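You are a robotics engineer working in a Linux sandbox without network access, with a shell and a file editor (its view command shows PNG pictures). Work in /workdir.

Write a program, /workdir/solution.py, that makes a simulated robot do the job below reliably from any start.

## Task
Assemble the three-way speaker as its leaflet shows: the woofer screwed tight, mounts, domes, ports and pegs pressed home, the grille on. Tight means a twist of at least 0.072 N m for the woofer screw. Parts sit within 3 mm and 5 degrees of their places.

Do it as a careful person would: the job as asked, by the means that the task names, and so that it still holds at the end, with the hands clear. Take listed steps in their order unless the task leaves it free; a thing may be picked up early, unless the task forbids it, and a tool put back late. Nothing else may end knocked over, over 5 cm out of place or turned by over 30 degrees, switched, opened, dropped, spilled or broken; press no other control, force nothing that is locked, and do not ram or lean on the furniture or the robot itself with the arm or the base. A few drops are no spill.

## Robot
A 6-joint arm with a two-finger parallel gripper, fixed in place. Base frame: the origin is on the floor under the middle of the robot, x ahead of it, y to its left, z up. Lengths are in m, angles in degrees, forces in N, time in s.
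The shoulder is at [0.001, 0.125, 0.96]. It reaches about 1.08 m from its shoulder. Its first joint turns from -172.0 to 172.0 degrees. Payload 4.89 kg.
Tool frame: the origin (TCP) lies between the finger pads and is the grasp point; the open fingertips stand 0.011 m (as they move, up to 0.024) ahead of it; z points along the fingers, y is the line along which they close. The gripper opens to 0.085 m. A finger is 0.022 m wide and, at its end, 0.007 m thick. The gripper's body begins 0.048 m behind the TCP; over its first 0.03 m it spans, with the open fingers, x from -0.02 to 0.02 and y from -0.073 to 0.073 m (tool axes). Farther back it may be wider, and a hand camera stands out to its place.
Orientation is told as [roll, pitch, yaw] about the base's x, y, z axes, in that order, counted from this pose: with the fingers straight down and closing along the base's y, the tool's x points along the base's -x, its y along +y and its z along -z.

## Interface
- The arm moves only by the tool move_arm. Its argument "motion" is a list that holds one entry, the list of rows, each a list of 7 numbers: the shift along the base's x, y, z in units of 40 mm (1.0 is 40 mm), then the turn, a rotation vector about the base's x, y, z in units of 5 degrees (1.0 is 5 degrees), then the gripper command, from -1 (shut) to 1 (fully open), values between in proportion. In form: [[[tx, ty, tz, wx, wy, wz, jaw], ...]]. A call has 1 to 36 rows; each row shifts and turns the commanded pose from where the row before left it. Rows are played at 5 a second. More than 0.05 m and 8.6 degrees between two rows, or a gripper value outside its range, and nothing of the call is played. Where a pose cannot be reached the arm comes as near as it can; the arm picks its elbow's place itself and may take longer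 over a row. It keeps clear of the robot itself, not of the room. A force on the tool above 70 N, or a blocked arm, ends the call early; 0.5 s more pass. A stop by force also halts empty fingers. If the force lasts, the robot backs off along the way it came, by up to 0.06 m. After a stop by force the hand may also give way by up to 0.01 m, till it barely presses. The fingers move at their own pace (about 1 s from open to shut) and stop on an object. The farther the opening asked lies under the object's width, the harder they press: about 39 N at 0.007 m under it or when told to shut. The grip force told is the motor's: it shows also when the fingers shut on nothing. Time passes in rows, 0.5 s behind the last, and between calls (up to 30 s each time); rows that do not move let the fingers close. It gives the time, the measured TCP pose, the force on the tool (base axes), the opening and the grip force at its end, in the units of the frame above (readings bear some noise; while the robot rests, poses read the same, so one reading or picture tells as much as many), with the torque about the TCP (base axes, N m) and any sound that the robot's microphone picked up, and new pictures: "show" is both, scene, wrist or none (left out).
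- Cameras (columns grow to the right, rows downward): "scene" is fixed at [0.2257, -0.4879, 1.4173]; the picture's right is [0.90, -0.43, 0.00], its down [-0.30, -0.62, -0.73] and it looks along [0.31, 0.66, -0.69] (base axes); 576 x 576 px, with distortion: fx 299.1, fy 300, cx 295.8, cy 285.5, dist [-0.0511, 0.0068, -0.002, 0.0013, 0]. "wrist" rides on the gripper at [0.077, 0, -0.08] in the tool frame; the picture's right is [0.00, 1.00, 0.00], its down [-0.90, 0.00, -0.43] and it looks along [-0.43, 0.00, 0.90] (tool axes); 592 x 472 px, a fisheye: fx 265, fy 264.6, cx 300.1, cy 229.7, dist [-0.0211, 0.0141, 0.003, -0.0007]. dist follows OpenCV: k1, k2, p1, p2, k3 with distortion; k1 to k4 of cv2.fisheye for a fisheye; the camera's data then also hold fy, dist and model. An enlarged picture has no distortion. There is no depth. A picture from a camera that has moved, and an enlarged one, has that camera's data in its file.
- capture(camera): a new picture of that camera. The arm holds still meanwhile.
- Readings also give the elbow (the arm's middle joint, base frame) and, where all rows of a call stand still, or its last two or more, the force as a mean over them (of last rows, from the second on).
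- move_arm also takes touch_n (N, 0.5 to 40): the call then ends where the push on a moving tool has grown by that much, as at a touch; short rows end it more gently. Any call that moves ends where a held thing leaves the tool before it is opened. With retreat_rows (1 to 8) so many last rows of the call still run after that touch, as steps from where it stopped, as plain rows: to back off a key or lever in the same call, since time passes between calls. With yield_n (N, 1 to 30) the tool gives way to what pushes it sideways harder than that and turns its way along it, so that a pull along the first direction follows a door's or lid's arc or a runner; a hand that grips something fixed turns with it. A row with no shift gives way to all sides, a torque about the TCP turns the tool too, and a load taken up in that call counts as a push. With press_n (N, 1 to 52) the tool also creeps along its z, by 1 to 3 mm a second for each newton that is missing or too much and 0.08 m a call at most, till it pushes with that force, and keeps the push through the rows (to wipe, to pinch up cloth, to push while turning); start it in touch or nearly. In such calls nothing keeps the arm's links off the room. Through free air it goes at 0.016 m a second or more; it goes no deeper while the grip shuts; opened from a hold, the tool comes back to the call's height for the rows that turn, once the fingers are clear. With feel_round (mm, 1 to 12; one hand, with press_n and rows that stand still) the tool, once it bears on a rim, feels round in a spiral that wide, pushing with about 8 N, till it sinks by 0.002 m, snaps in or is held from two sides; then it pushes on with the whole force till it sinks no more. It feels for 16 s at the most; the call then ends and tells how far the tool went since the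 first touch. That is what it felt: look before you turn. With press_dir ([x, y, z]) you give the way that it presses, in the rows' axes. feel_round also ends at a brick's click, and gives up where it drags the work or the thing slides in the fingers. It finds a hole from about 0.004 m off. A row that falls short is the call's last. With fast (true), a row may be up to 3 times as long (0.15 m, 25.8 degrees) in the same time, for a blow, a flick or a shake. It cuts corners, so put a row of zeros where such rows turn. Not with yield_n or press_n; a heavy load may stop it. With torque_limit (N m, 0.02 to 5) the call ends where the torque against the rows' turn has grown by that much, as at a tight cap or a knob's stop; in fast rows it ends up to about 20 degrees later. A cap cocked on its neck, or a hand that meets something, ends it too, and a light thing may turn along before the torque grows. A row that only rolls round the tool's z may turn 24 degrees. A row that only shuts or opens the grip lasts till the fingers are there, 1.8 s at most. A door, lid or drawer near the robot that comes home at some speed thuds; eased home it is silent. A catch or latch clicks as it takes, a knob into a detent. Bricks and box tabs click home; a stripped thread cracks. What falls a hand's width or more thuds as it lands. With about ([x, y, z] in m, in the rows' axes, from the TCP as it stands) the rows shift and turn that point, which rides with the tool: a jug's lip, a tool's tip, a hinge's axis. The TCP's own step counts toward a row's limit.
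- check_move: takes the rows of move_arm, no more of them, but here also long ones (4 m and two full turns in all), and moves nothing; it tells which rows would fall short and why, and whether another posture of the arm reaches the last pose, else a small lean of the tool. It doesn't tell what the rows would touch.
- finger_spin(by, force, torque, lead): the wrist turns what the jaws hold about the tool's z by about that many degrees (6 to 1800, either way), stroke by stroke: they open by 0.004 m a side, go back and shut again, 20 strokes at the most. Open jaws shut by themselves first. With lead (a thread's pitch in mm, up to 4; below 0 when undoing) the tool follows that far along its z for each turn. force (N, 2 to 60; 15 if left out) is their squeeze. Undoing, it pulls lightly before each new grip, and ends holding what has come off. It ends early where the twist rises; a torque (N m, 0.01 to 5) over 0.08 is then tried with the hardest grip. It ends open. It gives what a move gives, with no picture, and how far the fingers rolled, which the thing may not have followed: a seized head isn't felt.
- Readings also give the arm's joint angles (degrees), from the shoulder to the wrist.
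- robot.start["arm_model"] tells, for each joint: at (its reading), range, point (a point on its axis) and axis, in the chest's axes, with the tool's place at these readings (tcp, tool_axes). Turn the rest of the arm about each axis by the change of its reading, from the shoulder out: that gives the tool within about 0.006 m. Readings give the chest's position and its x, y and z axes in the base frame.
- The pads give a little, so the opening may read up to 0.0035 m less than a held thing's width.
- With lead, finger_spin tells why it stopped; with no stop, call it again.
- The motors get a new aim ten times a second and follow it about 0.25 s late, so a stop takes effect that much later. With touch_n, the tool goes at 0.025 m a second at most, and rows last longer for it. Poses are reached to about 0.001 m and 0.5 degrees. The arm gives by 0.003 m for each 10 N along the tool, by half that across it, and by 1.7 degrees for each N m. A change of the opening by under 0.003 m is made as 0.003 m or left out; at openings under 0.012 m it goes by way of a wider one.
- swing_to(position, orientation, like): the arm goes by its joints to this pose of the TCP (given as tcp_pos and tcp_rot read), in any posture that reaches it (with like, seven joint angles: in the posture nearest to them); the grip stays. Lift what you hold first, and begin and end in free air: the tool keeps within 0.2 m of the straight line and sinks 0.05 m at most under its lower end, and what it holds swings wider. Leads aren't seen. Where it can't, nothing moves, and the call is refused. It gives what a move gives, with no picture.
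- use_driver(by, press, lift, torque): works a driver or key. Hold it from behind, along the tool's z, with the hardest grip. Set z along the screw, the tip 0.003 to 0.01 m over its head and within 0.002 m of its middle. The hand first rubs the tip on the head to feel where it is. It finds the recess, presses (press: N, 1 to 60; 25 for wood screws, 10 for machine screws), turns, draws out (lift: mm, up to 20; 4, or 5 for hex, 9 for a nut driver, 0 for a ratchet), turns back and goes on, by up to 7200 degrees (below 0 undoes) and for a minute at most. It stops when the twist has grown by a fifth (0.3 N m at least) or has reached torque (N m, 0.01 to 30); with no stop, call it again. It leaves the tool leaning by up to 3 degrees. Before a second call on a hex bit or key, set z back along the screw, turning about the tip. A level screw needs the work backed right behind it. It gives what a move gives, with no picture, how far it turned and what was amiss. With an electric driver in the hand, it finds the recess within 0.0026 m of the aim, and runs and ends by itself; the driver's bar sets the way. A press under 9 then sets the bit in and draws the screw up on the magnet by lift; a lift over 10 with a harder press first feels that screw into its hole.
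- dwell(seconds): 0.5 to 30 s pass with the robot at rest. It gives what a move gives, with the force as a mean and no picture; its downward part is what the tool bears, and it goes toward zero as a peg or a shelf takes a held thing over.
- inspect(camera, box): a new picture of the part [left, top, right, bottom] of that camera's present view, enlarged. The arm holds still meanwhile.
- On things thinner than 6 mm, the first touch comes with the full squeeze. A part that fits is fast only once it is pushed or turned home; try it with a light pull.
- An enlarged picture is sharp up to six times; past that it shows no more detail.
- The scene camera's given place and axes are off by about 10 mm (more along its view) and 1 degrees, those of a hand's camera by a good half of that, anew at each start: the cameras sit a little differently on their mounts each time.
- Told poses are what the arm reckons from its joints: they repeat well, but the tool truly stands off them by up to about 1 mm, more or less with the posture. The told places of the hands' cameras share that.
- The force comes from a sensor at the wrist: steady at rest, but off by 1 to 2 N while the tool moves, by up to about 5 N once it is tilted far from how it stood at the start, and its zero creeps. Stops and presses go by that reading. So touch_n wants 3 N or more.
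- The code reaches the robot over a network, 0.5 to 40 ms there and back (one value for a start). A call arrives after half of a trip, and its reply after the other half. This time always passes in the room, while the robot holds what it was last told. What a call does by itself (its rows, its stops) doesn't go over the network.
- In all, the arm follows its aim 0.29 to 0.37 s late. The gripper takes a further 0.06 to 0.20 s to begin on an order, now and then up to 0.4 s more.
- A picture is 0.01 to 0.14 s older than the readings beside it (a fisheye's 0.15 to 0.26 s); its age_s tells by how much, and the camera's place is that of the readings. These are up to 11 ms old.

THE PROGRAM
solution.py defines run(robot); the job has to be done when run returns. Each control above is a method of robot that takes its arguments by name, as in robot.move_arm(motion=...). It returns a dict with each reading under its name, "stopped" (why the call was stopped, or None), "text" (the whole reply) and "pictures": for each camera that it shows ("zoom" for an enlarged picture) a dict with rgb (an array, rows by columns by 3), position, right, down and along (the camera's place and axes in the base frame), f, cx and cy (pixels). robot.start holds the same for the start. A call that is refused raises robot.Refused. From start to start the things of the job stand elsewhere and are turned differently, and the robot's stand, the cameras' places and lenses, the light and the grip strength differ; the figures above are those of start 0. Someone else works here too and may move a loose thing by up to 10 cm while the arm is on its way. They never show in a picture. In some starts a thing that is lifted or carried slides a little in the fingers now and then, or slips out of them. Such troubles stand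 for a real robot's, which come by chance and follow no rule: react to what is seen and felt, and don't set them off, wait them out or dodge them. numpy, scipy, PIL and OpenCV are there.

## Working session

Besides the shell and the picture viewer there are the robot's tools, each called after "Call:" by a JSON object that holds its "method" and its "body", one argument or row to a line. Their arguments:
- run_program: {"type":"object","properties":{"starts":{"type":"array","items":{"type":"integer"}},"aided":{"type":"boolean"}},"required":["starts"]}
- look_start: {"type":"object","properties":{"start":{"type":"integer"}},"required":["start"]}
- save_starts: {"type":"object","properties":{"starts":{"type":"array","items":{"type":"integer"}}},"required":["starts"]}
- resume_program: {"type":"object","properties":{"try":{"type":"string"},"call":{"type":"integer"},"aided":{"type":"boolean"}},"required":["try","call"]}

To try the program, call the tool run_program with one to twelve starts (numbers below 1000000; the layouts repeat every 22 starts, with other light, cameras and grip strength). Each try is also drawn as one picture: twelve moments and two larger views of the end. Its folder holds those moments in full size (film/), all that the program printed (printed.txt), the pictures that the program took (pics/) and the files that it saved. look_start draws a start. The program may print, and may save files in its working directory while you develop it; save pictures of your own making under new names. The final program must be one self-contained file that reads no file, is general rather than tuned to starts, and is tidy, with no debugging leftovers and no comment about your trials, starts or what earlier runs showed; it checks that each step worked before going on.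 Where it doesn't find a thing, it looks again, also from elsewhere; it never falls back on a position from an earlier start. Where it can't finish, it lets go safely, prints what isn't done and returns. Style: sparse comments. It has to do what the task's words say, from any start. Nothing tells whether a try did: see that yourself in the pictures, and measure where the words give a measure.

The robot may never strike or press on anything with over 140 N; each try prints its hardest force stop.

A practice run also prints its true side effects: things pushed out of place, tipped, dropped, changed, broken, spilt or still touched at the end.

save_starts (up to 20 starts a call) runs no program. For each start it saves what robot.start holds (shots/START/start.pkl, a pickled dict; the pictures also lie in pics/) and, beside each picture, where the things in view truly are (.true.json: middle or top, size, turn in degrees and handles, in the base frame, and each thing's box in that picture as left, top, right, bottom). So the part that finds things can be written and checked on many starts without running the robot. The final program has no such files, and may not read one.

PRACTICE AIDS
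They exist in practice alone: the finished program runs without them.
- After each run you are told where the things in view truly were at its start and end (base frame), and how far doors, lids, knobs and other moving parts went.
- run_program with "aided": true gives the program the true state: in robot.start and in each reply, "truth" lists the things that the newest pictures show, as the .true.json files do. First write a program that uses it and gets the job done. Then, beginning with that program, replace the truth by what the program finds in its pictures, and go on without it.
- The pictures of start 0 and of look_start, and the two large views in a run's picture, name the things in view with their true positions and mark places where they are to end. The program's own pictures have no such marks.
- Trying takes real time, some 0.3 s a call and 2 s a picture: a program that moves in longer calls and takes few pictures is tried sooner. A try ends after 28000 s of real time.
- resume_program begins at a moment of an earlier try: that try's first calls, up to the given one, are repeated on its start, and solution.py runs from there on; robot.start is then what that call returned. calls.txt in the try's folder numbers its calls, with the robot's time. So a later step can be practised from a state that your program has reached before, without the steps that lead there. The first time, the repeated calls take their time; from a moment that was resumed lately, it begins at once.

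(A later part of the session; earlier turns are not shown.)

```bash
cd /workdir; cat src/h_drive.py src/d_kit.py
```

```text
# ---------------------------------------------------------------- driving the arm

def straight(A, B, step=0.045):
    shift, angle = gap(A, B)
    count = max(math.ceil(max(shift / step, angle / (8 * DEGREE))), 1)
    return list(between(A, B, np.arange(1, count + 1) / count))


class Arm:
    def __init__(self, robot):
        self.robot, self.kinematics = robot, Kinematics(robot.start)
        self.lens, self.opening = Lens(mat_tint([robot.start["pictures"]["wrist"]])), MAX_OPENING
        self.biases, self.mount_readings = [np.zeros(3)], []
        self.read(robot.start)
        self.fisheye = self.view(robot.start["pictures"]["wrist"])
        self.aim = self.T

    def read(self, reply):
        self.reply, self.width = reply, round(float(np.clip(reply["grip_width"], 0, MAX_OPENING)), 4)
        rotation = Rotation.from_euler("xyz", reply["tcp_rot"], degrees=True).as_matrix() @ FINGERS_DOWN
        self.T = pose(rotation, reply["tcp_pos"] + np.median(self.biases[-25:], 0))

    def view(self, picture):
        view = View(picture, self.lens)
        if len(self.biases) < 36:
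            self.locate_camera(view)
        hide_hand(view, self.width)
        self.T = view.told @ inverse(self.lens.mount)
        self.biases.append(self.T[:3, 3] - self.reply["tcp_pos"])
        DEBUG.keep(picture, self)
        return view

    def locate_camera(self, view):
        """Tells a shift of the camera on the hand from a bias of the pose readings, which does not turn with the hand."""
        tool = view.told @ inverse(CAMERA_MOUNT)
        self.mount_readings.append(np.column_stack([tool[:3, :3], np.eye(3), tool[:3, 3] - self.reply["tcp_pos"]]))
        system = np.vstack([*self.mount_readings, 0.1 * np.eye(3, 7, 3)])
        shift = np.linalg.lstsq(system[:, :6], system[:, 6], rcond=None)[0][:3]
        self.lens.mount = shifted(CAMERA_MOUNT, shift * (norm(shift) > 0.0007))

    def wide(self):
        return self.view(self.robot.capture(camera="wrist")["pictures"]["wrist"])

    def zoom(self, point, radius):
        self.fisheye.told = self.T @ self.lens.mount
        rim = self.fisheye.project(point + radius * heading(np.arange(4) * math.pi / 2) @ self.fisheye.told[:3, :3].T)
        size = vec(*self.fisheye.clear.shape[::-1]) - 1
        low = np.clip(rim.min(0), 0, size - 40)
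        box = np.r_[low, np.clip(rim.max(0), low + 40, size)]
        return self.view(self.robot.inspect(camera="wrist", box=box.round().astype(int).tolist())["pictures"]["zoom"])

    def move(self, poses, **guards):
        """Plays a row for each pose; gives the reason for a stop."""
        for first in range(0, len(poses), 36):
            chain = np.array([self.aim, *poses[first:first + 36]])
            turns = rotvec_of(chain[1:, :3, :3] @ np.swapaxes(chain[:-1, :3, :3], 1, 2))
            jaws = np.full(len(turns), np.clip(2 * self.opening / MAX_OPENING - 1, -1, 1))
            rows = np.column_stack([np.diff(chain[:, :3, 3], axis=0) / 0.04, turns / (5 * DEGREE), jaws])
            self.read(self.robot.move_arm(motion=[rows.round(5).tolist()], **guards))
            DEBUG.move(self, chain, guards)
            # Rows go on from the arm's own aim, about which its true pose scatters; a stop resets that aim.
            shift, angle = gap(self.T, chain[-1])
            astray = self.reply["stopped"] or shift > 0.0013 or angle > DEGREE
            self.aim = self.T if astray else between(chain[-1], self.T, 0.3 * (np.abs(rows[:, :6]).max() > 1e-4))
            if self.reply["stopped"]:
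                break
        return self.reply["stopped"]

    def glide(self, poses):
        """Moves through free air and comes to rest."""
        for _ in range(4):
            stop = self.move([*poses, poses[-1], poses[-1]])
            # Open fingers that have only borne on a part are also told that it has left them.
            if stop and not ("left the tool" in stop and self.opening > 0):
                raise Trouble(stop.split(";")[0])
            shifts, angles = gap(np.array(poses), self.T)
            if not stop and shifts[-1] < 0.003:
                return
            nearest = (shifts + 0.1 * angles).argmin()
            poses = [*straight(self.aim, poses[nearest]), *poses[nearest + 1:]]
        self.kinematics.refused.append(self.kinematics.solve(poses[-1])[0])
        raise Trouble("the arm fell short")

    def settle(self, B, weights, tolerance):
        """Aims at B again until the tool is that near, along the axes that count."""
        for _ in range(4):
            if norm((self.T - B)[:3, 3] * weights) > tolerance:
                self.move([B])

    def shift(self, offset):
        self.glide(straight(self.aim, shifted(self.aim, offset)))

    def lower(self, B, force, way=UP, gently=(0.006, 0.0)):
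        """Comes down to B along `way`, gently between two heights over it; gives the distance left at a touch."""
        height = max((self.aim - B)[:3, 3] @ way, 0.001)
        above, high, low = (shifted(B, way * rise) for rise in np.clip((height, *gently), 0, height))
        poses = straight(self.aim, above) + straight(above, high, 0.02) + straight(high, low, 0.0015)
        stop = self.move([*poses, *straight(low, B, 0.02)], touch_n=force)
        return max((self.T - B)[:3, 3] @ way, 1e-6) if stop else 0.0

    def feel(self, force, radius):
        """Feels round, so many mm wide, for the hole on whose rim the held part bears; tells whether it sank in."""
        stop = self.move([self.aim] * 5, press_n=force, press_dir=[0, 0, -1], feel_round=radius)
        DEBUG("feel", self.reply["text"].replace("\n", " ")[:400])
        return "sank" in str(stop) or "snap" in str(self.reply.get("heard"))

    def push(self, force):
        """Presses straight down; tells whether something snapped home."""
        self.move([self.aim] * 7, press_n=force, press_dir=[0, 0, -1])
        DEBUG("push", self.reply.get("heard"), self.width, self.reply["ft_force"])
        return "snap" in str(self.reply.get("heard"))

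    def grip(self, opening):
        if abs(opening - self.opening) > 0.001:
            self.opening = opening
            self.move([self.aim])


class Ratchet:
    """Turns a screw with the fingertips, stroke by stroke, just clear of the face that its head closes on."""
    OPENING, LEAD, CLEARANCE, STEP = 0.016, 0.0008, 0.0004, 23 * DEGREE

    def __init__(self, arm, start, foot):
        self.arm, self.start, self.foot = arm, start, foot
        self.angle = 0.0

    def poses(self, first, last, step, rise):
        turns = turn(np.outer(np.linspace(first, last, math.ceil(abs(last - first) / step) + 1), -UP))
        return shifted(swivelled(self.start, turns, self.foot), UP * rise)

    def stroke(self, angle, torque, step=STEP):
        """Takes a new grip and turns, drawn down by the thread; tells whether the screw withstood that torque."""
        arm, rise = self.arm, self.CLEARANCE + self.LEAD * angle / (2 * math.pi)
        back, forth = self.poses(self.angle, 0, self.STEP, rise), self.poses(0, angle, step, rise)
        arm.opening = self.OPENING
        arm.move([arm.aim, *back], fast=True)
        arm.settle(forth[0], UP, 0.00026)
        arm.opening = 0.0
        stop = arm.move(forth @ inverse(forth[0]) @ arm.aim, torque_limit=torque, fast=True)
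        turned = -azimuth((arm.T[:3, :3] @ self.start[:3, :3].T)[:, 0])
        self.angle = max((turned + 0.1) % (2 * math.pi) - 0.1, 0.0)
        arm.aim = arm.aim if stop else shifted(forth[-1], -UP * self.LEAD * angle / (2 * math.pi))
        DEBUG("stroke", round(self.angle / DEGREE), "of", round(angle / DEGREE), torque, stop and stop[:40], arm.width, "clear", (arm.T[2, 3] - self.start[2, 3]) * 1000, "M", arm.reply["moment"], "F", arm.reply["ft_force"], arm.reply.get("heard"))
        return "torque" in str(stop) and self.gripping and arm.T[2, 3] > self.start[2, 3] + 0.0001

    @property
    def gripping(self):
        return abs(self.arm.width - SCREW.shape.width) < 0.002

    def tighten(self, sweep):
        """Runs the screw in and turns it hard; tells whether it then stands the twist that counts as tight."""
        short, slowly = min(sweep, 36 * DEGREE), 4 * DEGREE
        for _ in range(math.ceil(8 * 2 * math.pi / sweep)):
            if not self.stroke(sweep, 0.07) and self.gripping:
                continue
            if self.stroke(short, 0.08, slowly):
                self.stroke(short, 0.115, slowly)
                if self.stroke(short, 0.08, slowly):
                    return True
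            if not self.gripping:
                break
        return False


# ---------------------------------------------------------------- the kit

@dataclass(eq=False)
class Kind:
    name: str
    shape: Shape
    colour: str
    count: int = 1
    seats: list = ()            # where it ends up, in mm in the cabinet's frame
    travel: float = 0.0         # from the mouth of its hole to its seat
    entry: float = 0.0          # how deep in its hole it stands by itself
    release: tuple = ()         # how far above its seat it may be let go, best first
    grips: tuple = ()           # (height along its axis, width there)
    straddle: tuple = ()        # (height, opening) at which the fingertips bear on it
    spare_grips: tuple = ()     # these serve only to move it

    @cached_property
    def rests(self):
        """The poses in which it can rest on a level surface; the first is how it is laid out."""
        if not isinstance(self.shape, Lathe):
            return [pose()]
        lying, inverted = self.shape.lying(), pose(FINGERS_DOWN, UP * self.shape.height)
        return [lying, pose(), inverted] if self.shape.height > self.shape.width else [pose(), lying, inverted]


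def cup(body, flange, bore, height):
    return Lathe((0, 0), (body - 1, 0), (body, 1), (body, height - 6), (flange, height - 6), (flange, height),
                 (bore, height), (bore, 3), (0, 3))


def dome(body, flange, recess, height):
    return Lathe((0, 0), (body - 1, 0), (body, 1), (body, height - 8), (flange, height - 8), (flange, height - 1),
                 (flange - 1, height), (recess, height), (recess - 1.5, height - 1.5), (0, height - 1.5))


def block(length, pitch, radius):
    return Board((length, 37, 20), [(pitch * (k - 1.5), 0, radius) for k in range(4)])


PEG_HOLES = [(126 * sx, 66 * sy) for sx, sy in CORNERS]
SCREW_HOLES = [(-62 + 37 * sx, 37 * sy) for sx, sy in CORNERS]
PORT_HOLES = [(68, 49), (68, -49)]
CABINET_HOLES = ([(x, y, 4.1) for x, y in PEG_HOLES] + [(x, y, 2.5) for x, y in SCREW_HOLES]
                 + [(x, y, 13.1) for x, y in PORT_HOLES] + [(-62, 0, 38.2), (24, 0, 26.1), (100, 0, 18.1)])

CABINET = Kind("cabinet", Board((280, 160, 76), CABINET_HOLES, symmetry=1), "wood")
BLOCKS = [Kind("peg block", block(172, 42, 4.4), "wood"), Kind("screw block", block(141, 34, 2.8), "wood")]
WOOFER = Kind("woofer", Woofer(), "grey", 1, [(-62, 0, 32.5)], 0.0435, 0.041, (0.0,), [(0.056, 0.02)])
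SCREW = Kind("screw", Lathe((0, 0), (1.8, 0), (2.4, 0.6), (2.4, 16), (4.5, 16), (4.5, 18.9), (3.3, 20.1), (0, 20.1)),
             "steel", 4, [(x, y, 64) for x, y in SCREW_HOLES], 0.016, 0.004, (0.0085, 0.0105), [(0.0172, 0.009)], (),
             [(0.004, 0.0048)])
MOUNTS = [Kind("midrange mount", cup(26, 30, 23, 40), "black", 1, [(24, 0, 42)], 0.034, 0.012, (0.003, 0.012),
               [(0.038, 0.06)], (0.040, 0.042)),
          Kind("tweeter mount", cup(18, 22, 15, 30), "black", 1, [(100, 0, 52)], 0.024, 0.01, (0.003, 0.012),
               [(0.028, 0.044)], (0.030, 0.028))]
DOMES = [Kind("midrange dome", dome(22.5, 28, 17, 34), "grey", 1, [(24, 0, 56)], 0.026, 0.01, (0.003, 0.012),
              [(0.031, 0.056)], (0.034, 0.037)),
         Kind("tweeter dome", dome(14.5, 20, 12, 24), "grey", 1, [(100, 0, 66)], 0.016, 0.006, (0.003, 0.008),
              [(0.021, 0.04)], (0.024, 0.025))]
PORT = Kind("port", Lathe((10, 0), (12, 0), (13, 1), (13, 45), (17.5, 45), (17.5, 53), (10, 53)), "grey", 2,
            [(x, y, 31) for x, y in PORT_HOLES], 0.045, 0.015, (0.003, 0.012, 0.022), [(0.049, 0.035)], (0.053, 0.02),
            [(0.012, 0.026), (0.028, 0.026)])
PEG = Kind("peg", Lathe((0, 0), (3.1, 0), (3.9, 0.8), (3.9, 10), (6.9, 10), (6.9, 40), (2.9, 40), (2.9, 48), (1.2, 51),
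                        (0, 51)),
           "brass", 4, [(x, y, 66) for x, y in PEG_HOLES], 0.010, 0.003, (0.003,), [(0.026, 0.0138), (0.034, 0.0138)],
           (0.040, 0.02), [(0.017, 0.0138), (0.004, 0.0078), (0.045, 0.0058)])
GRILLE = Kind("grille", Board((280, 160, 10), [(x, y, 3.3) for x, y in PEG_HOLES],
                              [(0, 29.3 * k, 112, 10.3) for k in range(-2, 3)]),
              "walnut", 1, [(0, 0, 106)], 0.011, 0.0085, (0.0,), [(0.006, 0.038)], (0.010, 0.022))
PARTS = [WOOFER, SCREW, *MOUNTS, *DOMES, PORT, PEG, GRILLE]


@dataclass(eq=False)
class Thing:
    kind: Kind
    T: np.ndarray
    seat: np.ndarray = None     # its seat in the cabinet's frame, once it is in its hole
    views: list = field(default_factory=list)

    @property
    def centre(self):
        return apply(self.T, self.kind.shape.middle)

    @property
    def skin(self):
        return apply(self.T, self.kind.shape.skin)

    @property
    def lying(self):
        return abs(self.T[2, 2]) < 0.7

    def distance(self, points):
        return self.kind.shape.distance(apply(inverse(self.T), points))

    def unhidden(self, points, eye):
        ray = unit(eye - points)
        keep = norm(np.cross(self.centre - points, ray)) > self.kind.shape.radius
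        if not keep.all():
            keep[~keep] = self.kind.shape.unhidden(apply(inverse(self.T), points[~keep]), apply(inverse(self.T), eye))
        return keep
```

```bash
cd /workdir; ./tr 036_start58; ./tr 036_start60; ./tr 036_start61; ./tr 036_start43 mid cand
```

```text
==  tweeter mount home
 836.8 plan tweeter mount direct True cost 0.59/0.84 grasp 0.55 w 44/55 lean 0>0 r 0.74>0.79 z 774.2
 842.2 #55 examine tweeter mount q 0 d [0. 0. 0.] rot [0. 0. 0.]
 842.2 TROUBLE the tweeter mount is not where it was
 846.0 plan tweeter mount direct True cost 0.24/1.13 grasp 0.08 w 44/55 lean 15>15 r 0.83>0.79 z 783.2
 852.4 #56 examine tweeter mount q 0.92 d [-0.14 0.57 -0. ] rot [0. 0. 0.]
 859.2 grip tweeter mount width 0.0439 miss [-0.41 -0.01 -0.37] left 0 air 20.3
 864.1 #57 regauge tweeter mount q 0.9 d [-0.52 0.39 -0.62] rot [-0.16 0.16 -0. ]
 867.0 move {'touch_n': 6} | stopped in row 9: touch | F [-1.5, 0.3, 0.3] err [0.21 -0.06 10.21]
 867.0 insert tweeter mount depth 1.793 of 12 off [0.21 -0.06 10.21] [-1.5, 0.3, 0.3]
 871.2 felt 19.39 off [-0.59 0.54 -7.39] 0.6135 0
 873.9 #60 sight tweeter mount q 0.98 d [-0.17 0.18 -1.04] rot [-0.41 -0.4 -0. ] rise 0.96 astray 0.33 tilt [-0.57 0.01]
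 881.8 push snap 0.0295 [-5.1, 0.5, 35.7]
 882.6 move {} | stopped in row 3: the held thing left the tool | F [-0.5, 0.7, -1.0] err [-0.8 0.1 -19.3]
==  peg 3 home
1188.7 #105 examine peg q 0.43 d [-5.18 8.82 2.01] rot [3.76 -6.98 5.24]
1188.7 plan peg direct False cost 1.54/3.03 grasp 1.06 w 51/62 lean 9>8 r 0.65>0.59 z 727.5
1198.5 #106 examine peg q 0.61 d [0.41 0.14 0. ] rot [-0. 0. -0.26]
1204.9 grip peg width 0.0137 miss [0.31 0.3 -0.22] left 0 air 3.077
1214.6 move {'touch_n': 4} | stopped in row 7: touch | F [0.5, 1.0, 0.4] err [1.02 -0.28 5.83]
1217.8 plan peg direct True cost 1.58/2.09 grasp 0.50 w 14/25 lean 53>37 r 0.59>0.66 z 788.1
1224.5 #107 examine peg q 0.07 d [-1.54 6.35 0. ] rot [0. -0. 4.04]
1224.5 TROUBLE the peg is not where it was
1236.8 #108 examine peg q 0.13 d [5.61 -0.09 0. ] rot [0. 0. 0.]
1236.8 TROUBLE the peg is not where it was
1238.8 plan peg direct False cost 0.99/2.95 grasp 0.65 w 8/19 lean 8>8 r 0.59>0.58 z 727.5
1250.6 #109 examine peg q 0.87 d [-0.39 -0.04 0. ] rot [-0. -0. 0.1]
1256.4 grip peg width 0.0076 miss [-0.06 -0.36 0.07] left 0 air 2.709
1270.9 plan peg direct True cost 2.01/2.30 grasp 0.50 w 14/25 lean 68>22 r 0.58>0.66 z 788.1
1276.6 #110 examine peg q 0.66 d [0.69 0.78 -0. ] rot [-0. -0. 0.26]
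1282.4 grip peg width 0.0137 miss [0.14 0.25 -0.04] left 0 air 1.736
1289.5 #111 regauge peg q 0.82 d [1.14 -0.11 -0.01] rot [0.12 -0.41 0.01]
1293.1 move {'touch_n': 6} | stopped in row 11: touch | F [0.4, 1.0, -0.1] err [0.07 -0.11 6.37]
1293.1 insert peg depth 4.632 of 7 off [0.07 -0.11 2.37] [0.4, 1.0, -0.1]
1295.4 move {'touch_n': 12} | stopped in row 9: touch | F [-0.6, 0.9, 0.2] err [-0.2 0.1 12.8]
1295.4 driven 5.832 [-0.6, 0.9, 0.2] None
1298.0 #114 sight peg q 0.84 d [-0.22 -0.29 2.07] rot [-0.35 0.15 0. ] rise 4.07 astray 0.49 tilt [-0.14 0.36]
1308.8 push snap 0.0061 [-6.8, -4.0, 35.4]
1313.6 peg after snap
1313.6 #117 sight peg q 0.87 d [0.07 -0.15 0.18] rot [0.13 0.33 0. ] rise 0.19 astray 0.57 tilt [0.19 0.5 ]
==  peg 4 home
1383.2 TROUBLE no loose peg was found
1386.4 plan peg direct True cost 2.03/2.63 grasp 1.10 w 14/25 lean 52>37 r 0.63>0.75 z 788.2
1393.0 #118 examine peg q 0.89 d [-0.01 -0.23 -0. ] rot [0. 0. 0.09]
1398.9 grip peg width 0.0137 miss [-0.05 0.16 -0.73] left 0 air 3.037
1406.8 #119 regauge peg q 0.89 d [0.33 -0.43 -0.04] rot [-0.44 0.38 0.01]
1410.4 move {'touch_n': 6} | stopped in row 12: touch | F [-0.9, 1.0, 0.7] err [0.1 0.32 5.95]
1410.4 insert peg depth 5.048 of 7 off [0.1 0.32 1.95] [-0.9, 1.0, 0.7]
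1412.9 move {'touch_n': 12} | stopped in row 10: touch | F [0.5, 0.8, 1.1] err [0.3 0.2 12.4]
1412.9 driven 6.648 [0.5, 0.8, 1.1] None
1415.6 #122 sight peg q 0.89 d [-0.05 0.43 1.39] rot [-1. -0.02 -0. ] rise 3.4 astray 0.11 tilt [-0.72 0.69]
1427.2 push snap 0.0058 [-5.8, 1.1, 35.6]
1432.0 peg after snap
1432.0 #125 sight peg q 0.85 d [0.23 -0.39 0.15] rot [1.11 0.9 -0. ] rise 0.15 astray 0.1 tilt [0.7 0.55]
==  screw 2 set in
 213.9 plan screw direct False cost 2.82/4.65 grasp 1.90 w 20/31 lean 26>8 r 0.61>0.66 z 723.4
 225.3 #14 examine screw q 0.32 d [0.11 1.57 -0. ] rot [0. 0. 12.47]
 233.2 #15 examine screw q 0.39 d [0.1 -2.48 0. ] rot [-0. -0. -9.79]
 236.9 #16 examine screw q 0.35 d [-1.04 2.18 -0. ] rot [0. 0. 10.52]
 236.9 TROUBLE the screw could not be taken where it was
 236.9 plan screw direct False cost 0.93/4.64 grasp 0.80 w 9/20 lean 0>0 r 0.70>0.68 z 723.4
 246.3 #17 examine screw q 0.53 d [-0.02 1.25 0. ] rot [-0. 0. 2.04]
 252.7 grip screw width 0.0087 miss [-0.43 0.04 0.33] left 0 air 0.1642
 263.0 move {'touch_n': 4} | stopped in row 9: touch | F [0.2, 0.1, 0.6] err [-0.04 -0.04 1.56]
 265.7 plan screw direct True cost 2.22/4.08 grasp 1.10 w 9/20 lean 52>30 r 0.68>0.74 z 795.0
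 272.9 #18 examine screw q 0.38 d [0.3 -0.93 -0. ] rot [-0. -0. -3.78]
 279.1 grip screw width 0.0087 miss [0.51 0.44 -0.06] left 0 air 1.034
 286.4 #19 regauge screw q 0.75 d [-0.02 -0.1 0.06] rot [-0.01 0.12 -0. ]
 286.4 #20 regauge screw q 0.79 d [-0.34 -0.17 -0.04] rot [-0.89 3.05 -0.01]
 289.8 insert screw depth 5.242 of 5.5 off [0.56 0.13 0.26] [0.2, -1.0, 4.0]
 292.5 #23 sight screw q 0.84 d [0.07 -0.07 0.24] rot [0.63 1.35 -0. ] rise 4.74 astray 0.13 tilt [-0.51 1.4 ]
==  screw 3 set in
 298.6 #24 examine screw q 0.43 d [0.94 -2.09 0. ] rot [0. 0. -9.23]
 302.1 #25 examine screw q 0.52 d [0.31 -1.07 -0. ] rot [-0. -0. -13.99]
 302.1 TROUBLE the screw could not be taken where it was
 302.1 plan screw direct False cost 1.73/3.88 grasp 0.80 w 9/20 lean 23>7 r 0.61>0.66 z 723.4
 311.0 #26 examine screw q 0.44 d [-0.18 0.93 0. ] rot [0. -0. 10.25]
 311.0 plan screw direct False cost 2.66/4.50 grasp 1.90 w 20/31 lean 26>8 r 0.61>0.66 z 723.4
 321.4 #27 examine screw q 0.31 d [-2.99 2.26 0. ] rot [0. 0. 14.23]
 328.2 #28 examine screw q 0.29 d [1.78 -0.78 0. ] rot [-0. 0. -10.71]
 333.1 #29 examine screw q 0.44 d [1.1 -1.68 -0. ] rot [0. -0. -10.03]
 333.1 TROUBLE the screw could not be taken where it was
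 333.1 plan screw direct False cost 2.38/4.21 grasp 1.10 w 9/20 lean 30>15 r 0.61>0.66 z 723.4
 342.5 #30 examine screw q 0.48 d [-0.03 0.13 -0. ] rot [0. -0. 7.82]
 342.5 plan screw direct False cost 3.10/4.72 grasp 1.90 w 20/31 lean 26>8 r 0.61>0.66 z 723.4
 353.0 #31 examine screw q 0.3 d [-1.71 2.2 -0. ] rot [-0. -0. 12.89]
 360.7 #32 examine screw q 0.4 d [2.09 -2.12 0. ] rot [-0. -0. -11.79]
 364.3 #33 examine screw q 0.35 d [-1.25 2.23 -0. ] rot [-0. 0. 10.28]
 364.3 TROUBLE the screw could not be taken where it was
 370.8 #34 examine screw q 0.31 d [0.8 -0.81 -0. ] rot [0. 0. -10.73]
 374.4 #35 examine screw q 0.49 d [0.25 -2.53 -0. ] rot [-0. 0. -12.38]
 374.4 TROUBLE the screw could not be taken where it was
 374.4 plan screw direct False cost 1.66/3.84 grasp 0.80 w 9/20 lean 23>7 r 0.61>0.66 z 723.4
 385.2 #36 examine screw q 0.46 d [-0.35 1.08 0. ] rot [0. -0. 10.68]
 385.2 plan screw direct False cost 3.17/4.60 grasp 1.85 w 9/14 lean 30>15 r 0.61>0.66 z 723.4
 391.7 #37 examine screw q 0.5 d [0.26 0.01 -0. ] rot [-0. 0. 1.2]
 395.7 move {'touch_n': 4} | stopped in row 8: touch | F [-1.5, 0.7, -2.8] err [-0.4 -0.06 4.84]
 397.0 TROUBLE the fingers met something over the screw
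 397.0 plan screw direct False cost 2.59/4.76 grasp 1.68 w 21/32 lean 7>45 r 0.61>0.66 z 723.4
 407.5 #38 examine screw q 0.33 d [-0.04 2.14 -0. ] rot [0. 0. 5.31]
 413.5 grip screw width 0.004 miss [-0.28 0.41 0.67] left 0 air 0.05927
 423.2 move {'touch_n': 4} | stopped in row 7: touch | F [-1.3, -3.8, 2.7] err [0.64 -0.22 4.86]
 426.3 plan screw direct True cost 2.27/3.14 grasp 1.10 w 9/20 lean 60>22 r 0.66>0.67 z 793.3
 433.4 #39 examine screw q 0.36 d [4.47 7.79 0. ] rot [-0. -0. 16.78]
 433.4 plan screw direct True cost 1.84/3.36 grasp 1.10 w 9/20 lean 52>30 r 0.66>0.67 z 793.3
 435.9 #40 examine screw q 0.35 d [0.45 -0.49 0. ] rot [0. -0. -2.57]
 442.0 grip screw width 0.0087 miss [0.62 0.09 -0.06] left 0 air 1.035
 449.4 #41 regauge screw q 0.82 d [-0.01 -0.04 0.01] rot [-0.25 0.27 0. ]
 452.4 move {'touch_n': 6} | stopped in row 9: touch | F [0.2, 1.5, 1.0] err [-0.26 -0.33 7.35]
 452.4 insert screw depth 0.1549 of 7.5 off [-0.26 -0.33 7.35] [0.2, 1.5, 1.0]
 456.6 felt 9.155 off [0.44 0.87 -1.65] 0.2419 0
 459.1 #44 sight screw q 0.89 d [0.34 0.18 0.45] rot [-1.4 -0.14 -0. ] rise 4.96 astray 0.4 tilt [-0.89 -1.09]
==  grille home
1280.5 plan grille direct True cost 0.45/0.51 grasp 0.25 w 38/49 lean 0>0 r 0.76>0.78 z 825.6
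1285.1 #129 examine grille q 0.93 d [-0.16 0.15 0. ] rot [0. 0. -0.06]
1288.7 move {'touch_n': 4} | stopped in row 7: touch | F [0.0, -0.4, 1.8] err [-0.44 0.11 6.69]
1290.0 TROUBLE the fingers met something over the grille
1290.0 plan grille direct True cost 0.91/0.97 grasp 0.25 w 38/49 lean 0>0 r 0.76>0.78 z 825.6
1291.8 #130 examine grille q 0.15 d [-0.23 -0.31 0. ] rot [0. 0. -3.03]
1291.8 TROUBLE the grille is not where it was
1339.8 TROUBLE no loose grille was found
1357.3 plan grille direct True cost 1.27/1.38 grasp 1.10 w 38/49 lean 12>12 r 0.78>0.78 z 825.6
1362.4 #131 examine grille q 0.95 d [-0.21 0.1 0. ] rot [0. 0. -0.07]
1368.7 grip grille width 0.0374 miss [0.25 0.11 0.34] left 0 air 4.193
1374.9 #132 regauge grille q 0.93 d [-0.06 -0.22 -0.15] rot [-0.04 -0.14 -0.06]
1378.6 insert grille depth 10.49 of 11 off [0.11 0.15 0.51] [-1.2, -0.3, 2.4]
1381.2 #135 sight grille q 0.92 d [-0.09 0.04 -1.47] rot [-0.02 0.13 -0.04] rise 0.53 astray 0.09 tilt [-0.08 -0.11]
1388.8 push None 0.0223 [-3.7, -1.1, 16.2]
1391.4 #138 sight grille q 0.97 d [0.27 0.32 -0.08] rot [0.11 -0.09 0.05] rise 0.45 astray 0.4 tilt [-0.1 0.03]
==  midrange mount home
 810.8 plan midrange mount direct True cost 0.30/0.76 grasp 0.25 w 60/71 lean 0>0 r 0.63>0.74 z 763.6
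 817.0 #67 examine midrange mount q 0.4 d [-0.44 0.01 0. ] rot [0. 0. 0.]
 817.0 TROUBLE the midrange mount is not where it was
 820.5 cand midrange mount [633. 123. 739.] 0.53 0.17 1 0.39
 820.5 cand midrange mount [569. -48. 739.] 0.43 0.13 0.57 0.26
 820.5 cand midrange mount [620. 124. 751.] 0.69 0.18 1 0.52
 820.5 cand midrange mount [570. -60. 747.] 0.53 0.12 0.68 0.33
 820.5 cand midrange mount [943. -90. 747.] 0.36 0.06 0.77 0.13
 820.5 cand midrange mount [764. 179. 819.] 0.35 0.46 1 0.47
 820.5 cand midrange mount [530. 127. 747.] 0.34 0.04 0.55 0.77
 820.5 cand midrange mount [794. 191. 823.] 0.32 0.48 1 0.34
 820.5 cand midrange mount [779. 157. 834.] 0.31 0.55 1 0.31
 825.5 #68 examine midrange mount q 0.21 d [7.93 1.77 -0.63] rot [1.39 -56.77 -163.62]
 825.5 TROUBLE the midrange mount is not where it was
 828.0 cand midrange mount [574. -63. 739.] 0.45 0.07 0.59 0.36
 828.0 cand midrange mount [546. -56. 739.] 0.41 0.03 0.47 0.58
 828.0 cand midrange mount [932. -90. 739.] 0.34 0.09 0.8 0.19
 828.0 cand midrange mount [629. 121. 739.] 0.34 0.22 1 0.35
 828.0 cand midrange mount [522. -252. 747.] 0.54 0.06 0.37 0.87
 828.0 cand midrange mount [568. -73. 747.] 0.53 0.12 0.54 0.48
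 828.0 cand midrange mount [540. -60. 747.] 0.45 0.03 0.38 0.79
 828.0 cand midrange mount [615. 117. 747.] 0.44 0.27 1 0.74
 828.0 cand midrange mount [937. -92. 747.] 0.44 0.09 0.93 0.33
 828.0 cand midrange mount [801. 68. 753.] 0.42 0.42 0 0.48
 828.0 cand midrange mount [801. 68. 753.] 0.42 0.42 0 0.48
 828.0 cand midrange mount [573. -62. 739.] 0.45 0.14 0.59 0.44
 828.0 cand midrange mount [546. -57. 739.] 0.41 0.02 0.47 0.61
 828.0 cand midrange mount [934. -89. 739.] 0.34 0.05 0.84 0.23
 828.0 cand midrange mount [629. 117. 739.] 0.34 0.35 1 0.49
 832.0 cand midrange mount [523. -199. 739.] 0.55 0.05 0.32 0.86
 832.0 cand midrange mount [936. -92. 739.] 0.32 0.08 0.95 0.25
 832.0 cand midrange mount [799. 72. 754.] 0.47 0.34 0 0.56
 832.0 cand midrange mount [799. 72. 754.] 0.47 0.33 0 0.56
 832.0 cand midrange mount [804. 73. 751.] 0.47 0.26 1 0.57
 832.0 cand midrange mount [804. 74. 751.] 0.47 0.26 0 0.57
 832.0 cand midrange mount [799. 72. 754.] 0.47 0.32 0 0.55
 832.0 cand midrange mount [804. 73. 751.] 0.47 0.26 0 0.57
 832.0 cand midrange mount [804. 74. 751.] 0.47 0.27 0 0.57
 832.0 cand midrange mount [522. -199. 739.] 0.55 0.01 0.32 0.85
 832.0 cand midrange mount [931. -92. 739.] 0.32 0.06 0.93 0.16
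 839.1 cand midrange mount [614. 131. 739.] 0.53 0.2 0.99 0.38
 839.1 cand midrange mount [518. 203. 739.] 0.52 0.13 0.42 0.85
 839.1 cand midrange mount [539. -34. 739.] 0.47 0.05 0.32 0.6
 839.1 cand midrange mount [566. -40. 739.] 0.43 0.15 0.52 0.23
 839.1 cand midrange mount [624. 123. 747.] 0.72 0.17 1 0.57
 839.1 cand midrange mount [564. -48. 747.] 0.53 0.11 0.65 0.39
 839.1 cand midrange mount [762. 181. 818.] 0.34 0.48 1 0.39
 839.1 cand midrange mount [784. 203. 824.] 0.33 0.28 0.84 0.45
 843.4 #69 examine midrange mount q 0.12 d [-39.52 22.64 -63.3 ] rot [-102.99 0.93 147.25]
 843.4 TROUBLE the midrange mount is not where it was
 846.0 cand midrange mount [523. -322. 739.] 0.55 0.24 0.35 0.81
 846.0 cand midrange mount [633. 127. 739.] 0.52 0.12 0.99 0.34
 846.0 cand midrange mount [574. -59. 739.] 0.38 0.06 0.58 0.28
 846.0 cand midrange mount [936. -83. 739.] 0.36 0.07 0.81 0.21
 846.0 cand midrange mount [972. 659. 739.] 0.34 0.05 0.72 0.15
 846.0 cand midrange mount [624. 120. 747.] 0.67 0.1 0.99 0.55
 846.0 cand midrange mount [522. -321. 747.] 0.55 0.08 0.27 0.79
 846.0 cand midrange mount [938. -89. 747.] 0.46 0.11 0.92 0.34
 846.0 cand midrange mount [572. -68. 747.] 0.44 0.04 0.51 0.39
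 846.0 cand midrange mount [815. 141. 819.] 0.33 0.44 1 0.38
 846.0 cand midrange mount [814. 187. 823.] 0.31 0.44 1 0.37
 851.3 #70 examine midrange mount q 0.21 d [-1.69 -3.27 0.24] rot [1.18 45.95 170.32]
 851.3 TROUBLE the midrange mount is not where it was
 854.7 cand midrange mount [522. -295. 739.] 0.55 0 0.3 0.88
 854.7 cand midrange mount [531. -105. 739.] 0.54 0.07 0.32 0.71
 854.7 cand midrange mount [637. 117. 739.] 0.43 0.17 0.91 0.36
 854.7 cand midrange mount [680. 192. 739.] 0.34 0.11 0.41 0.27
 854.7 cand midrange mount [940. -91. 739.] 0.33 0.07 0.9 0.24
 854.7 cand midrange mount [616. 115. 747.] 0.56 0.24 1 0.75
 854.7 cand midrange mount [519. -315. 747.] 0.55 0.09 0.25 0.92
 854.7 cand midrange mount [799. 101. 826.] 0.45 0.27 1 0.47
 854.7 cand midrange mount [804. 89. 820.] 0.45 0.26 1 0.39
 854.7 cand midrange mount [655. 202. 751.] 0.42 0.26 0.78 0.66
 854.7 cand midrange mount [938. -104. 751.] 0.42 0.21 1 0.32
 854.7 cand midrange mount [566. -73. 750.] 0.32 0.22 0.68 0.48
 854.7 cand midrange mount [521. -295. 739.] 0.55 0 0.3 0.87
 854.7 cand midrange mount [531. -105. 739.] 0.54 0 0.31 0.72
 854.7 cand midrange mount [636. 114. 739.] 0.43 0.21 0.91 0.5
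 854.7 cand midrange mount [678. 190. 739.] 0.34 0.11 0.42 0.34
 854.7 cand midrange mount [939. -89. 739.] 0.33 0.08 0.9 0.24
 859.4 cand midrange mount [523. -320. 739.] 0.55 0.07 0.34 0.87
 859.4 cand midrange mount [533. -127. 739.] 0.53 0.07 0.48 0.67
 859.4 cand midrange mount [939. -93. 739.] 0.37 0.05 0.91 0.27
 859.4 cand midrange mount [521. -325. 747.] 0.55 0.12 0.23 0.97
 859.4 cand midrange mount [944. -91. 751.] 0.45 0.24 1 0.35
 859.4 cand midrange mount [798. 79. 823.] 0.45 0.16 1 0.39
< truncated lines 217-340 >
...83.56 -74.71] rot [57.37 -0.01 0.4 ]
 935.9 plan midrange mount direct True cost 0.40/1.35 grasp 0.08 w 60/71 lean 23>15 r 0.76>0.74 z 772.6
 942.9 #74 examine midrange mount q 0.16 d [1.57 -1.06 0. ] rot [0. -0. 0.]
 942.9 TROUBLE the midrange mount is not where it was
 946.1 cand midrange mount [637. 121. 739.] 0.52 0.2 0.96 0.33
 946.1 cand midrange mount [550. -36. 739.] 0.38 0.04 0.45 0.37
 946.1 cand midrange mount [527. -45. 739.] 0.37 0.04 0.31 0.61
 946.1 cand midrange mount [624. 124. 747.] 0.69 0.08 1 0.42
 946.1 cand midrange mount [522. 157. 747.] 0.55 0.09 0.23 0.9
 946.1 cand midrange mount [536. -39. 747.] 0.36 0.01 0.32 0.62
 946.1 cand midrange mount [523. 253. 747.] 0.32 0.07 0.21 0.52
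 946.1 cand midrange mount [633. 129. 739.] 0.52 0.19 0.97 0.41
 946.1 cand midrange mount [526. -44. 739.] 0.38 0 0.31 0.65
 948.6 cand midrange mount [631. 140. 739.] 0.58 0.18 0.67 0.32
 948.6 cand midrange mount [525. 233. 739.] 0.55 0.2 0.35 0.81
 948.6 cand midrange mount [528. 114. 739.] 0.48 0.06 0.36 0.68
 948.6 cand midrange mount [624. 126. 747.] 0.73 0.05 1 0.42
 948.6 cand midrange mount [524. 222. 747.] 0.55 0.17 0.27 0.92
 948.6 cand midrange mount [779. 199. 822.] 0.35 0.32 1 0.44
 948.6 cand midrange mount [807. 198. 823.] 0.33 0.32 1 0.35
 948.6 cand midrange mount [529. 303. 747.] 0.31 0.04 0.31 0.48
 948.6 cand midrange mount [630. 137. 739.] 0.59 0.17 0.69 0.46
 948.6 cand midrange mount [524. 237. 739.] 0.55 0.26 0.34 0.81
 948.6 cand midrange mount [529. 114. 739.] 0.48 0 0.37 0.68
 952.0 cand midrange mount [633. 129. 739.] 0.55 0.2 0.97 0.39
 952.0 cand midrange mount [565. -37. 739.] 0.32 0.11 0.51 0.18
 952.0 cand midrange mount [622. 116. 747.] 0.72 0.17 1 0.64
 952.0 cand midrange mount [566. -42. 747.] 0.4 0.25 0.55 0.27
 952.0 cand midrange mount [789. 191. 822.] 0.32 0.29 1 0.45
 952.0 cand midrange mount [633. 135. 739.] 0.55 0.16 0.75 0.4
 952.0 cand midrange mount [566. -39. 739.] 0.32 0.15 0.52 0.24
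 956.6 cand midrange mount [523. -316. 739.] 0.55 0.04 0.33 0.85
 956.6 cand midrange mount [523. -289. 739.] 0.55 0.04 0.31 0.85
 956.6 cand midrange mount [522. -262. 739.] 0.55 0.11 0.31 0.82
 956.6 cand midrange mount [523. 78. 739.] 0.55 0.15 0.31 0.83
 956.6 cand midrange mount [626. 124. 739.] 0.52 0.18 1 0.28
 956.6 cand midrange mount [576. -61. 739.] 0.44 0.1 0.58 0.32
 956.6 cand midrange mount [525. 198. 739.] 0.42 0.09 0.32 0.58
 956.6 cand midrange mount [633. 122. 751.] 0.68 0.24 1 0.48
 956.6 cand midrange mount [516. -315. 751.] 0.55 0.22 0.17 0.99
 956.6 cand midrange mount [523. -286. 751.] 0.55 0.16 0.25 0.95
 956.6 cand midrange mount [521. 69. 747.] 0.55 0.06 0.26 0.91
 956.6 cand midrange mount [574. -70. 747.] 0.52 0.07 0.51 0.45
 956.6 cand midrange mount [543. -57. 747.] 0.47 0 0.28 0.77
 956.6 cand midrange mount [941. -88. 747.] 0.44 0.12 0.96 0.32
 956.6 cand midrange mount [523. -316. 739.] 0.55 0 0.32 0.84
 956.6 cand midrange mount [522. -289. 739.] 0.55 0.03 0.31 0.84
 956.6 cand midrange mount [521. -261. 739.] 0.55 0.07 0.31 0.82
 956.6 cand midrange mount [522. 76. 739.] 0.55 0.12 0.31 0.83
 956.6 cand midrange mount [635. 116. 739.] 0.52 0.11 1 0.26
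 956.6 cand midrange mount [576. -60. 739.] 0.45 0.18 0.58 0.4
 956.6 cand midrange mount [543. -51. 739.] 0.45 0.04 0.34 0.7
 961.5 cand midrange mount [946. -64. 739.] 0.49 0.13 0.78 0.18
 961.5 cand midrange mount [956. -55. 751.] 0.58 0.21 0.78 0.2
 961.5 cand midrange mount [946. -67. 739.] 0.49 0.1 0.78 0.31
 965.2 cand midrange mount [653. 237. 739.] 0.51 0.14 0.78 0.38
 965.2 cand midrange mount [623. 141. 739.] 0.5 0.18 0.63 0.52
 965.2 cand midrange mount [622. 118. 747.] 0.63 0.41 0.85 0.47
 965.2 cand midrange mount [655. 238. 739.] 0.51 0.12 0.78 0.48
 965.2 cand midrange mount [629. 138. 739.] 0.5 0.23 0.62 0.59
 968.5 cand midrange mount [1199. 798. 739.] 0.41 0.14 0.29 0.38
 968.5 cand midrange mount [1208. 808. 747.] 0.45 0.21 0.18 0.57
 968.5 cand midrange mount [1096. 767. 747.] 0.4 0.04 0.25 0.3
 968.5 cand midrange mount [538. 306. 747.] 0.35 0.07 0.91 0.55
 968.5 cand midrange mount [1198. 801. 739.] 0.4 0.14 0.28 0.48
 973.1 cand midrange mount [915. -99. 739.] 0.37 0.09 0.87 0.21
 973.1 cand midrange mount [917. -97. 751.] 0.47 0.15 0.92 0.23
 973.1 cand midrange mount [628. 90. 747.] 0.31 0.01 0.71 0.16
 973.1 cand midrange mount [913. -98. 739.] 0.37 0.11 0.84 0.27
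 978.0 cand midrange mount [931. -103. 739.] 0.38 0.08 0.88 0.33
 978.0 cand midrange mount [824. 274. 750.] 0.55 0.46 0 0.36
 978.0 cand midrange mount [937. -99. 747.] 0.45 0.09 1 0.38
 978.0 cand midrange mount [814. 110. 823.] 0.4 0.32 1 0.36
 978.0 cand midrange mount [930. -103. 739.] 0.38 0.05 0.89 0.32
 981.5 cand midrange mount [529. -168. 739.] 0.52 0.12 0.35 0.72
 981.5 cand midrange mount [534. 115. 739.] 0.44 0.05 0.33 0.52
 981.5 cand midrange mount [516. -96. 747.] 0.55 0.28 0.12 0.98
 981.5 cand midrange mount [528. 127. 747.] 0.48 0 0.26 0.69
 981.5 cand midrange mount [928. -108. 747.] 0.33 0.02 1 0.26
 981.5 cand midrange mount [529. -168. 739.] 0.52 0.04 0.35 0.74
 981.5 cand midrange mount [532. 118. 739.] 0.44 0 0.33 0.58
 985.3 cand midrange mount [1159. 12. 739.] 0.41 0.07 0.31 0.41
 985.3 cand midrange mount [1040. -51. 739.] 0.34 0.06 0.59 0.22
 985.3 cand midrange mount [1224. -21. 739.] 0.32 0.05 0.15 0.61
 985.3 cand midrange mount [984. -517. 739.] 0.31 0.12 0.73 0.16
 985.3 cand midrange mount [1169. 21. 747.] 0.6 0.11 0.24 0.65
 985.3 cand midrange mount [1049. -40. 747.] 0.47 0.04 0.59 0.34
 985.3 cand midrange mount [1228. -18. 747.] 0.4 0.05 0.18 0.76
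 985.3 cand midrange mount [985. -529. 747.] 0.4 0.07 0.85 0.26
 985.3 cand midrange mount [943. -117. 747.] 0.35 0.35 1 0.28
 985.3 cand midrange mount [1159. 12. 739.] 0.42 0.11 0.28 0.53
 985.3 cand midrange mount [1047. -53. 739.] 0.34 0.01 0.53 0.31
 985.3 cand midrange mount [1224. -21. 739.] 0.32 0.1 0.15 0.66
 985.3 cand midrange mount [983. -517. 739.] 0.31 0.19 0.68 0.22
 990.8 cand midrange mount [515. -181. 751.] 0.32 0.24 0.57 0.88
 997.3 cand midrange mount [522. -513. 739.] 0.55 0.02 0.13 0.91
 997.3 cand midrange mount [547. -505. 739.] 0.55 0.09 0.39 0.63
 997.3 cand midrange mount [549. -603. 739.] 0.55 0.15 0.44 0.59
 997.3 cand midrange mount [1198. -62. 739.] 0.42 0.03 0.37 0.32
 997.3 cand midrange mount [1204. -603. 739.] 0.32 0.01 0.51 0.16
 997.3 cand midrange mount [531. -627. 747.] 0.55 0.11 0.16 0.87
 997.3 cand midrange mount [533. -518. 747.] 0.55 0.09 0.14 0.84
 997.3 cand midrange mount [536. -654. 747.] 0.55 0.07 0.24 0.82
 997.3 cand midrange mount [1222. -50. 747.] 0.54 0.07 0.23 0.47
 997.3 cand midrange mount [1222. -615. 747.] 0.44 0.02 0.45 0.28
 997.3 cand midrange mount [1222. -141. 747.] 0.36 0 0.33 0.29
 997.3 cand midrange mount [522. -513. 739.] 0.55 0.02 0.13 0.89
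 997.3 cand midrange mount [546. -504. 739.] 0.55 0.07 0.39 0.69
 997.3 cand midrange mount [549. -607. 739.] 0.55 0.07 0.45 0.64
 997.3 cand midrange mount [1200. -62. 739.] 0.42 0.05 0.38 0.42
 997.3 cand midrange mount [1204. -603. 739.] 0.32 0.01 0.51 0.24
1003.9 cand midrange mount [522. -600. 739.] 0.55 0.01 0.23 0.9
1003.9 cand midrange mount [529. -678. 739.] 0.55 0.07 0.31 0.83
1003.9 cand midrange mount [538. -654. 739.] 0.55 0.08 0.38 0.71
1003.9 cand midrange mount [538. -621. 739.] 0.55 0.05 0.38 0.72
1003.9 cand midrange mount [546. -477. 739.] 0.46 0.1 0.44 0.48
1003.9 cand midrange mount [1016. -89. 739.] 0.34 0.04 0.72 0.11
1003.9 cand midrange mount [522. -678. 747.] 0.55 0.06 0.11 0.94
1003.9 cand midrange mount [525. -651. 747.] 0.55 0.02 0.15 0.9
1003.9 cand midrange mount [525. -624. 747.] 0.55 0.06 0.13 0.87
1003.9 cand midrange mount [524. -597. 747.] 0.55 0.06 0.11 0.96
1003.9 cand midrange mount [531. -477. 747.] 0.48 0.03 0.21 0.68
1003.9 cand midrange mount [1019. -68. 747.] 0.44 0.09 0.87 0.17
1003.9 cand midrange mount [522. -603. 739.] 0.55 0 0.23 0.88
1003.9 cand midrange mount [530. -680. 739.] 0.55 0.06 0.31 0.82
1003.9 cand midrange mount [537. -654. 739.] 0.55 0.07 0.38 0.75
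1003.9 cand midrange mount [537. -624. 739.] 0.55 0.02 0.38 0.75
1003.9 cand midrange mount [545. -480. 739.] 0.46 0.03 0.43 0.57
1003.9 cand midrange mount [1014. -89. 739.] 0.35 0.16 0.74 0.19
1011.9 cand midrange mount [522. -339. 739.] 0.55 0.07 0.31 0.87
1011.9 cand midrange mount [522. -312. 739.] 0.55 0 0.31 0.88
1011.9 cand midrange mount [531. -131. 739.] 0.53 0.05 0.46 0.71
1011.9 cand midrange mount [637. 116. 739.] 0.44 0.13 0.93 0.29
1011.9 cand midrange mount [940. -93. 739.] 0.36 0.1 0.91 0.28
1011.9 cand midrange mount [680. 191. 739.] 0.31 0.09 0.41 0.25
1011.9 cand midrange mount [631. 119. 747.] 0.57 0.19 1 0.5
1011.9 cand midrange mount [521. -356. 747.] 0.55 0.1 0.24 0.92
1011.9 cand midrange mount [520. -328. 747.] 0.55 0.08 0.2 0.94
1011.9 cand midrange mount [521. -137. 747.] 0.54 0.02 0.27 0.92
1011.9 cand midrange mount [939. -92. 747.] 0.45 0.11 0.93 0.35
1011.9 cand midrange mount [798. 79. 823.] 0.42 0.16 1 0.37
1011.9 cand midrange mount [651. 203. 747.] 0.39 0.29 0.81 0.74
1011.9 cand midrange mount [523. -343. 739.] 0.55 0.09 0.31 0.82
1011.9 cand midrange mount [522. -318. 739.] 0.55 0 0.33 0.87
1011.9 cand midrange mount [531. -131. 739.] 0.53 0 0.46 0.73
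1011.9 cand midrange mount [636. 112. 739.] 0.44 0.13 0.93 0.38
1011.9 cand midrange mount [940. -91. 739.] 0.37 0.1 0.91 0.27
1011.9 cand midrange mount [679. 191. 739.] 0.31 0.09 0.42 0.32
1011.9 TROUBLE no loose midrange mount was found
1016.1 cand midrange mount [523. -374. 739.] 0.55 0.02 0.32 0.82
1016.1 cand midrange mount [522. -346. 739.] 0.55 0.06 0.3 0.85
1016.1 cand midrange mount [524. -321. 739.] 0.55 0.06 0.34 0.87
1016.1 cand midrange mount [523. -293. 739.] 0.55 0 0.28 0.88
1016.1 cand midrange mount [532. -127. 739.] 0.51 0.05 0.46 0.67
1016.1 cand midrange mount [639. 115. 739.] 0.39 0.1 0.92 0.27
1016.1 cand midrange mount [941. -89. 739.] 0.37 0.03 0.88 0.29
1016.1 cand midrange mount [515. -366. 747.] 0.55 0.26 0.17 0.93
1016.1 cand midrange mount [522. -340. 747.] 0.55 0.21 0.22 0.96
1016.1 cand midrange mount [523. -314. 747.] 0.55 0.05 0.27 0.92
1016.1 cand midrange mount [523. -125. 747.] 0.53 0.02 0.3 0.89
1016.1 cand midrange mount [614. 124. 747.] 0.51 0.27 0.97 0.66
1016.1 cand midrange mount [936. -102. 751.] 0.49 0.17 1 0.36
1016.1 cand midrange mount [795. 72. 754.] 0.42 0.32 0 0.47
1016.1 cand midrange mount [523. -374. 739.] 0.55 0.02 0.31 0.84
1016.1 cand midrange mount [524. -348. 739.] 0.55 0.09 0.31 0.8
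1016.1 cand midrange mount [523. -321. 739.] 0.55 0.01 0.34 0.86
1016.1 cand midrange mount [523. -293. 739.] 0.55 0 0.28 0.87
1016.1 cand midrange mount [533. -127. 739.] 0.52 0.01 0.46 0.71
1016.1 cand midrange mount [637. 113. 739.] 0.4 0.13 0.95 0.37
1016.1 cand midrange mount [940. -89. 739.] 0.37 0.12 0.88 0.3
1021.0 cand midrange mount [537. -64. 739.] 0.46 0.07 0.36 0.72
1021.0 cand midrange mount [563. -71. 739.] 0.44 0.1 0.67 0.43
1021.0 cand midrange mount [632. 112. 739.] 0.44 0.07 0.97 0.33
1021.0 cand midrange mount [914. -100. 739.] 0.38 0.11 0.84 0.22
1021.0 cand midrange mount [621. 114. 747.] 0.58 0.08 1 0.5
1021.0 cand midrange mount [537. -67. 747.] 0.51 0.16 0.34 0.85
1021.0 cand midrange mount [564. -73. 747.] 0.5 0.09 0.64 0.49
1021.0 cand midrange mount [924. -99. 747.] 0.49 0.13 0.93 0.32
1021.0 cand midrange mount [771. 125. 819.] 0.39 0.35 1 0.35
1021.0 cand midrange mount [791. 126. 822.] 0.33 0.25 1 0.43
1021.0 cand midrange mount [803. 162. 823.] 0.31 0.15 1 0.17
1021.0 cand midrange mount [538. -60. 739.] 0.46 0.1 0.4 0.71
1021.0 cand midrange mount [566. -71. 739.] 0.44 0.12 0.61 0.41
1021.0 cand midrange mount [632. 110. 739.] 0.44 0.06 0.92 0.39
1021.0 cand midrange mount [912. -99. 739.] 0.38 0.17 0.83 0.29
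1026.6 cand midrange mount [930. -99. 747.] 0.33 0.05 0.91 0.24
1029.5 cand midrange mount [527. -396. 739.] 0.55 0.04 0.16 0.75
1029.5 cand midrange mount [529. -167. 739.] 0.53 0.11 0.36 0.71
1029.5 cand midrange mount [1178. -40. 739.] 0.38 0.13 0.24 0.23
1029.5 cand midrange mount [1181. -554. 739.] 0.37 0.06 0.6 0.17
1029.5 cand midrange mount [1190. -40. 747.] 0.48 0.2 0.13 0.36
1029.5 cand midrange mount [1202. -575. 747.] 0.45 0.01 0.51 0.31
1029.5 cand midrange mount [933. -117. 747.] 0.31 0.05 1 0.22
1029.5 cand midrange mount [530. -401. 739.] 0.55 0.06 0.13 0.74
1029.5 cand midrange mount [526. -166. 739.] 0.53 0.05 0.34 0.77
1029.5 cand midrange mount [1177. -41. 739.] 0.39 0.27 0.25 0.32
1029.5 cand midrange mount [1181. -557. 739.] 0.37 0.09 0.58 0.24
1033.8 cand midrange mount [650. 209. 739.] 0.91 0.93 0.99 0.96
1033.8 cand midrange mount [613. 126. 739.] 0.5 0.19 1 0.41
1033.8 plan midrange mount direct True cost 0.49/1.39 grasp 0.38 w 60/71 lean 15>15 r 0.63>0.74 z 772.6
1039.1 #75 examine midrange mount q 0.48 d [0.44 -0.46 0. ] rot [0. 0. -0.]
1045.2 grip midrange mount width 0.0596 miss [0.02 0.24 -0.27] left 0 air 31.71
1050.0 #76 regauge midrange mount q 0.86 d [-0.23 0.6 -1.87] rot [-0.27 -0.21 0.01]
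1053.7 insert midrange mount depth 22.43 of 22 off [0.31 -0.06 -0.43] [-1.8, -1.6, 0.2]
1055.9 #79 sight midrange mount q 0.98 d [-0.11 0.15 -2.86] rot [0.04 -0.09 -0. ] rise -0.86 astray 0.19 tilt [0.04 -0.09]
1063.8 push snap 0.0439 [-5.7, 2.2, 37.7]
1064.5 move {} | stopped in row 3: the held thing left the tool | F [-0.9, -1.3, -0.8] err [-1. -0.9 -20.2]
==  midrange dome home
1117.6 plan midrange dome direct True cost 0.33/0.64 grasp 0.25 w 56/67 lean 0>0 r 0.56>0.74 z 777.8
1123.2 #89 examine midrange dome q 0.53 d [-0.21 0.22 -0. ] rot [0. 0. -0.]
1129.5 grip midrange dome width 0.0557 miss [-0.1 0.1 0.12] left 0 air 29.4
1132.8 move {} | stopped in row 7: the held thing left the tool | thud F [-1.8, -0.5, -0.2] err [-30.68 -10.68 1.1 ]
1132.8 TROUBLE stopped in row 7: the held thing left the tool
1137.9 cand midrange dome [654. 53. 736.] 0.78 0.66 0.9 0.97
1137.9 cand midrange dome [678. -178. 736.] 0.63 0.32 0.75 0.48
1137.9 cand midrange dome [571. -70. 736.] 0.57 0.16 0.62 0.56
1137.9 cand midrange dome [524. -368. 736.] 0.55 0.07 0.34 0.88
1137.9 cand midrange dome [524. -343. 736.] 0.55 0.07 0.32 0.89
1137.9 cand midrange dome [524. -212. 736.] 0.55 0.04 0.33 0.89
1137.9 cand midrange dome [524. -179. 736.] 0.55 0.04 0.33 0.88
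1137.9 plan midrange dome direct True cost 0.63/1.04 grasp 0.50 w 56/67 lean 15>15 r 0.60>0.74 z 777.8
1144.3 #90 examine midrange dome q 0.66 d [-0.55 0.4 -0. ] rot [0. 0. -0.]
1150.4 grip midrange dome width 0.0557 miss [-0.06 0.38 -0.48] left 0 air 28.29
1155.0 #91 regauge midrange dome q 0.83 d [-0.03 0.11 -0.24] rot [0.05 0.09 -0. ]
1158.8 insert midrange dome depth 23.83 of 23 off [0.25 -0.39 -0.83] [-0.9, -0.5, -1.0]
1161.2 #94 sight midrange dome q 0.83 d [0.02 -0.05 -0.58] rot [0.52 0.1 0. ] rise 1.42 astray 0.13 tilt [0.52 0.09]
1169.4 push snap 0.038 [-10.5, 1.8, 36.1]
1170.2 move {} | stopped in row 3: the held thing left the tool | F [-1.6, -1.0, -1.1] err [-0.4 -0.3 -18.6]
```

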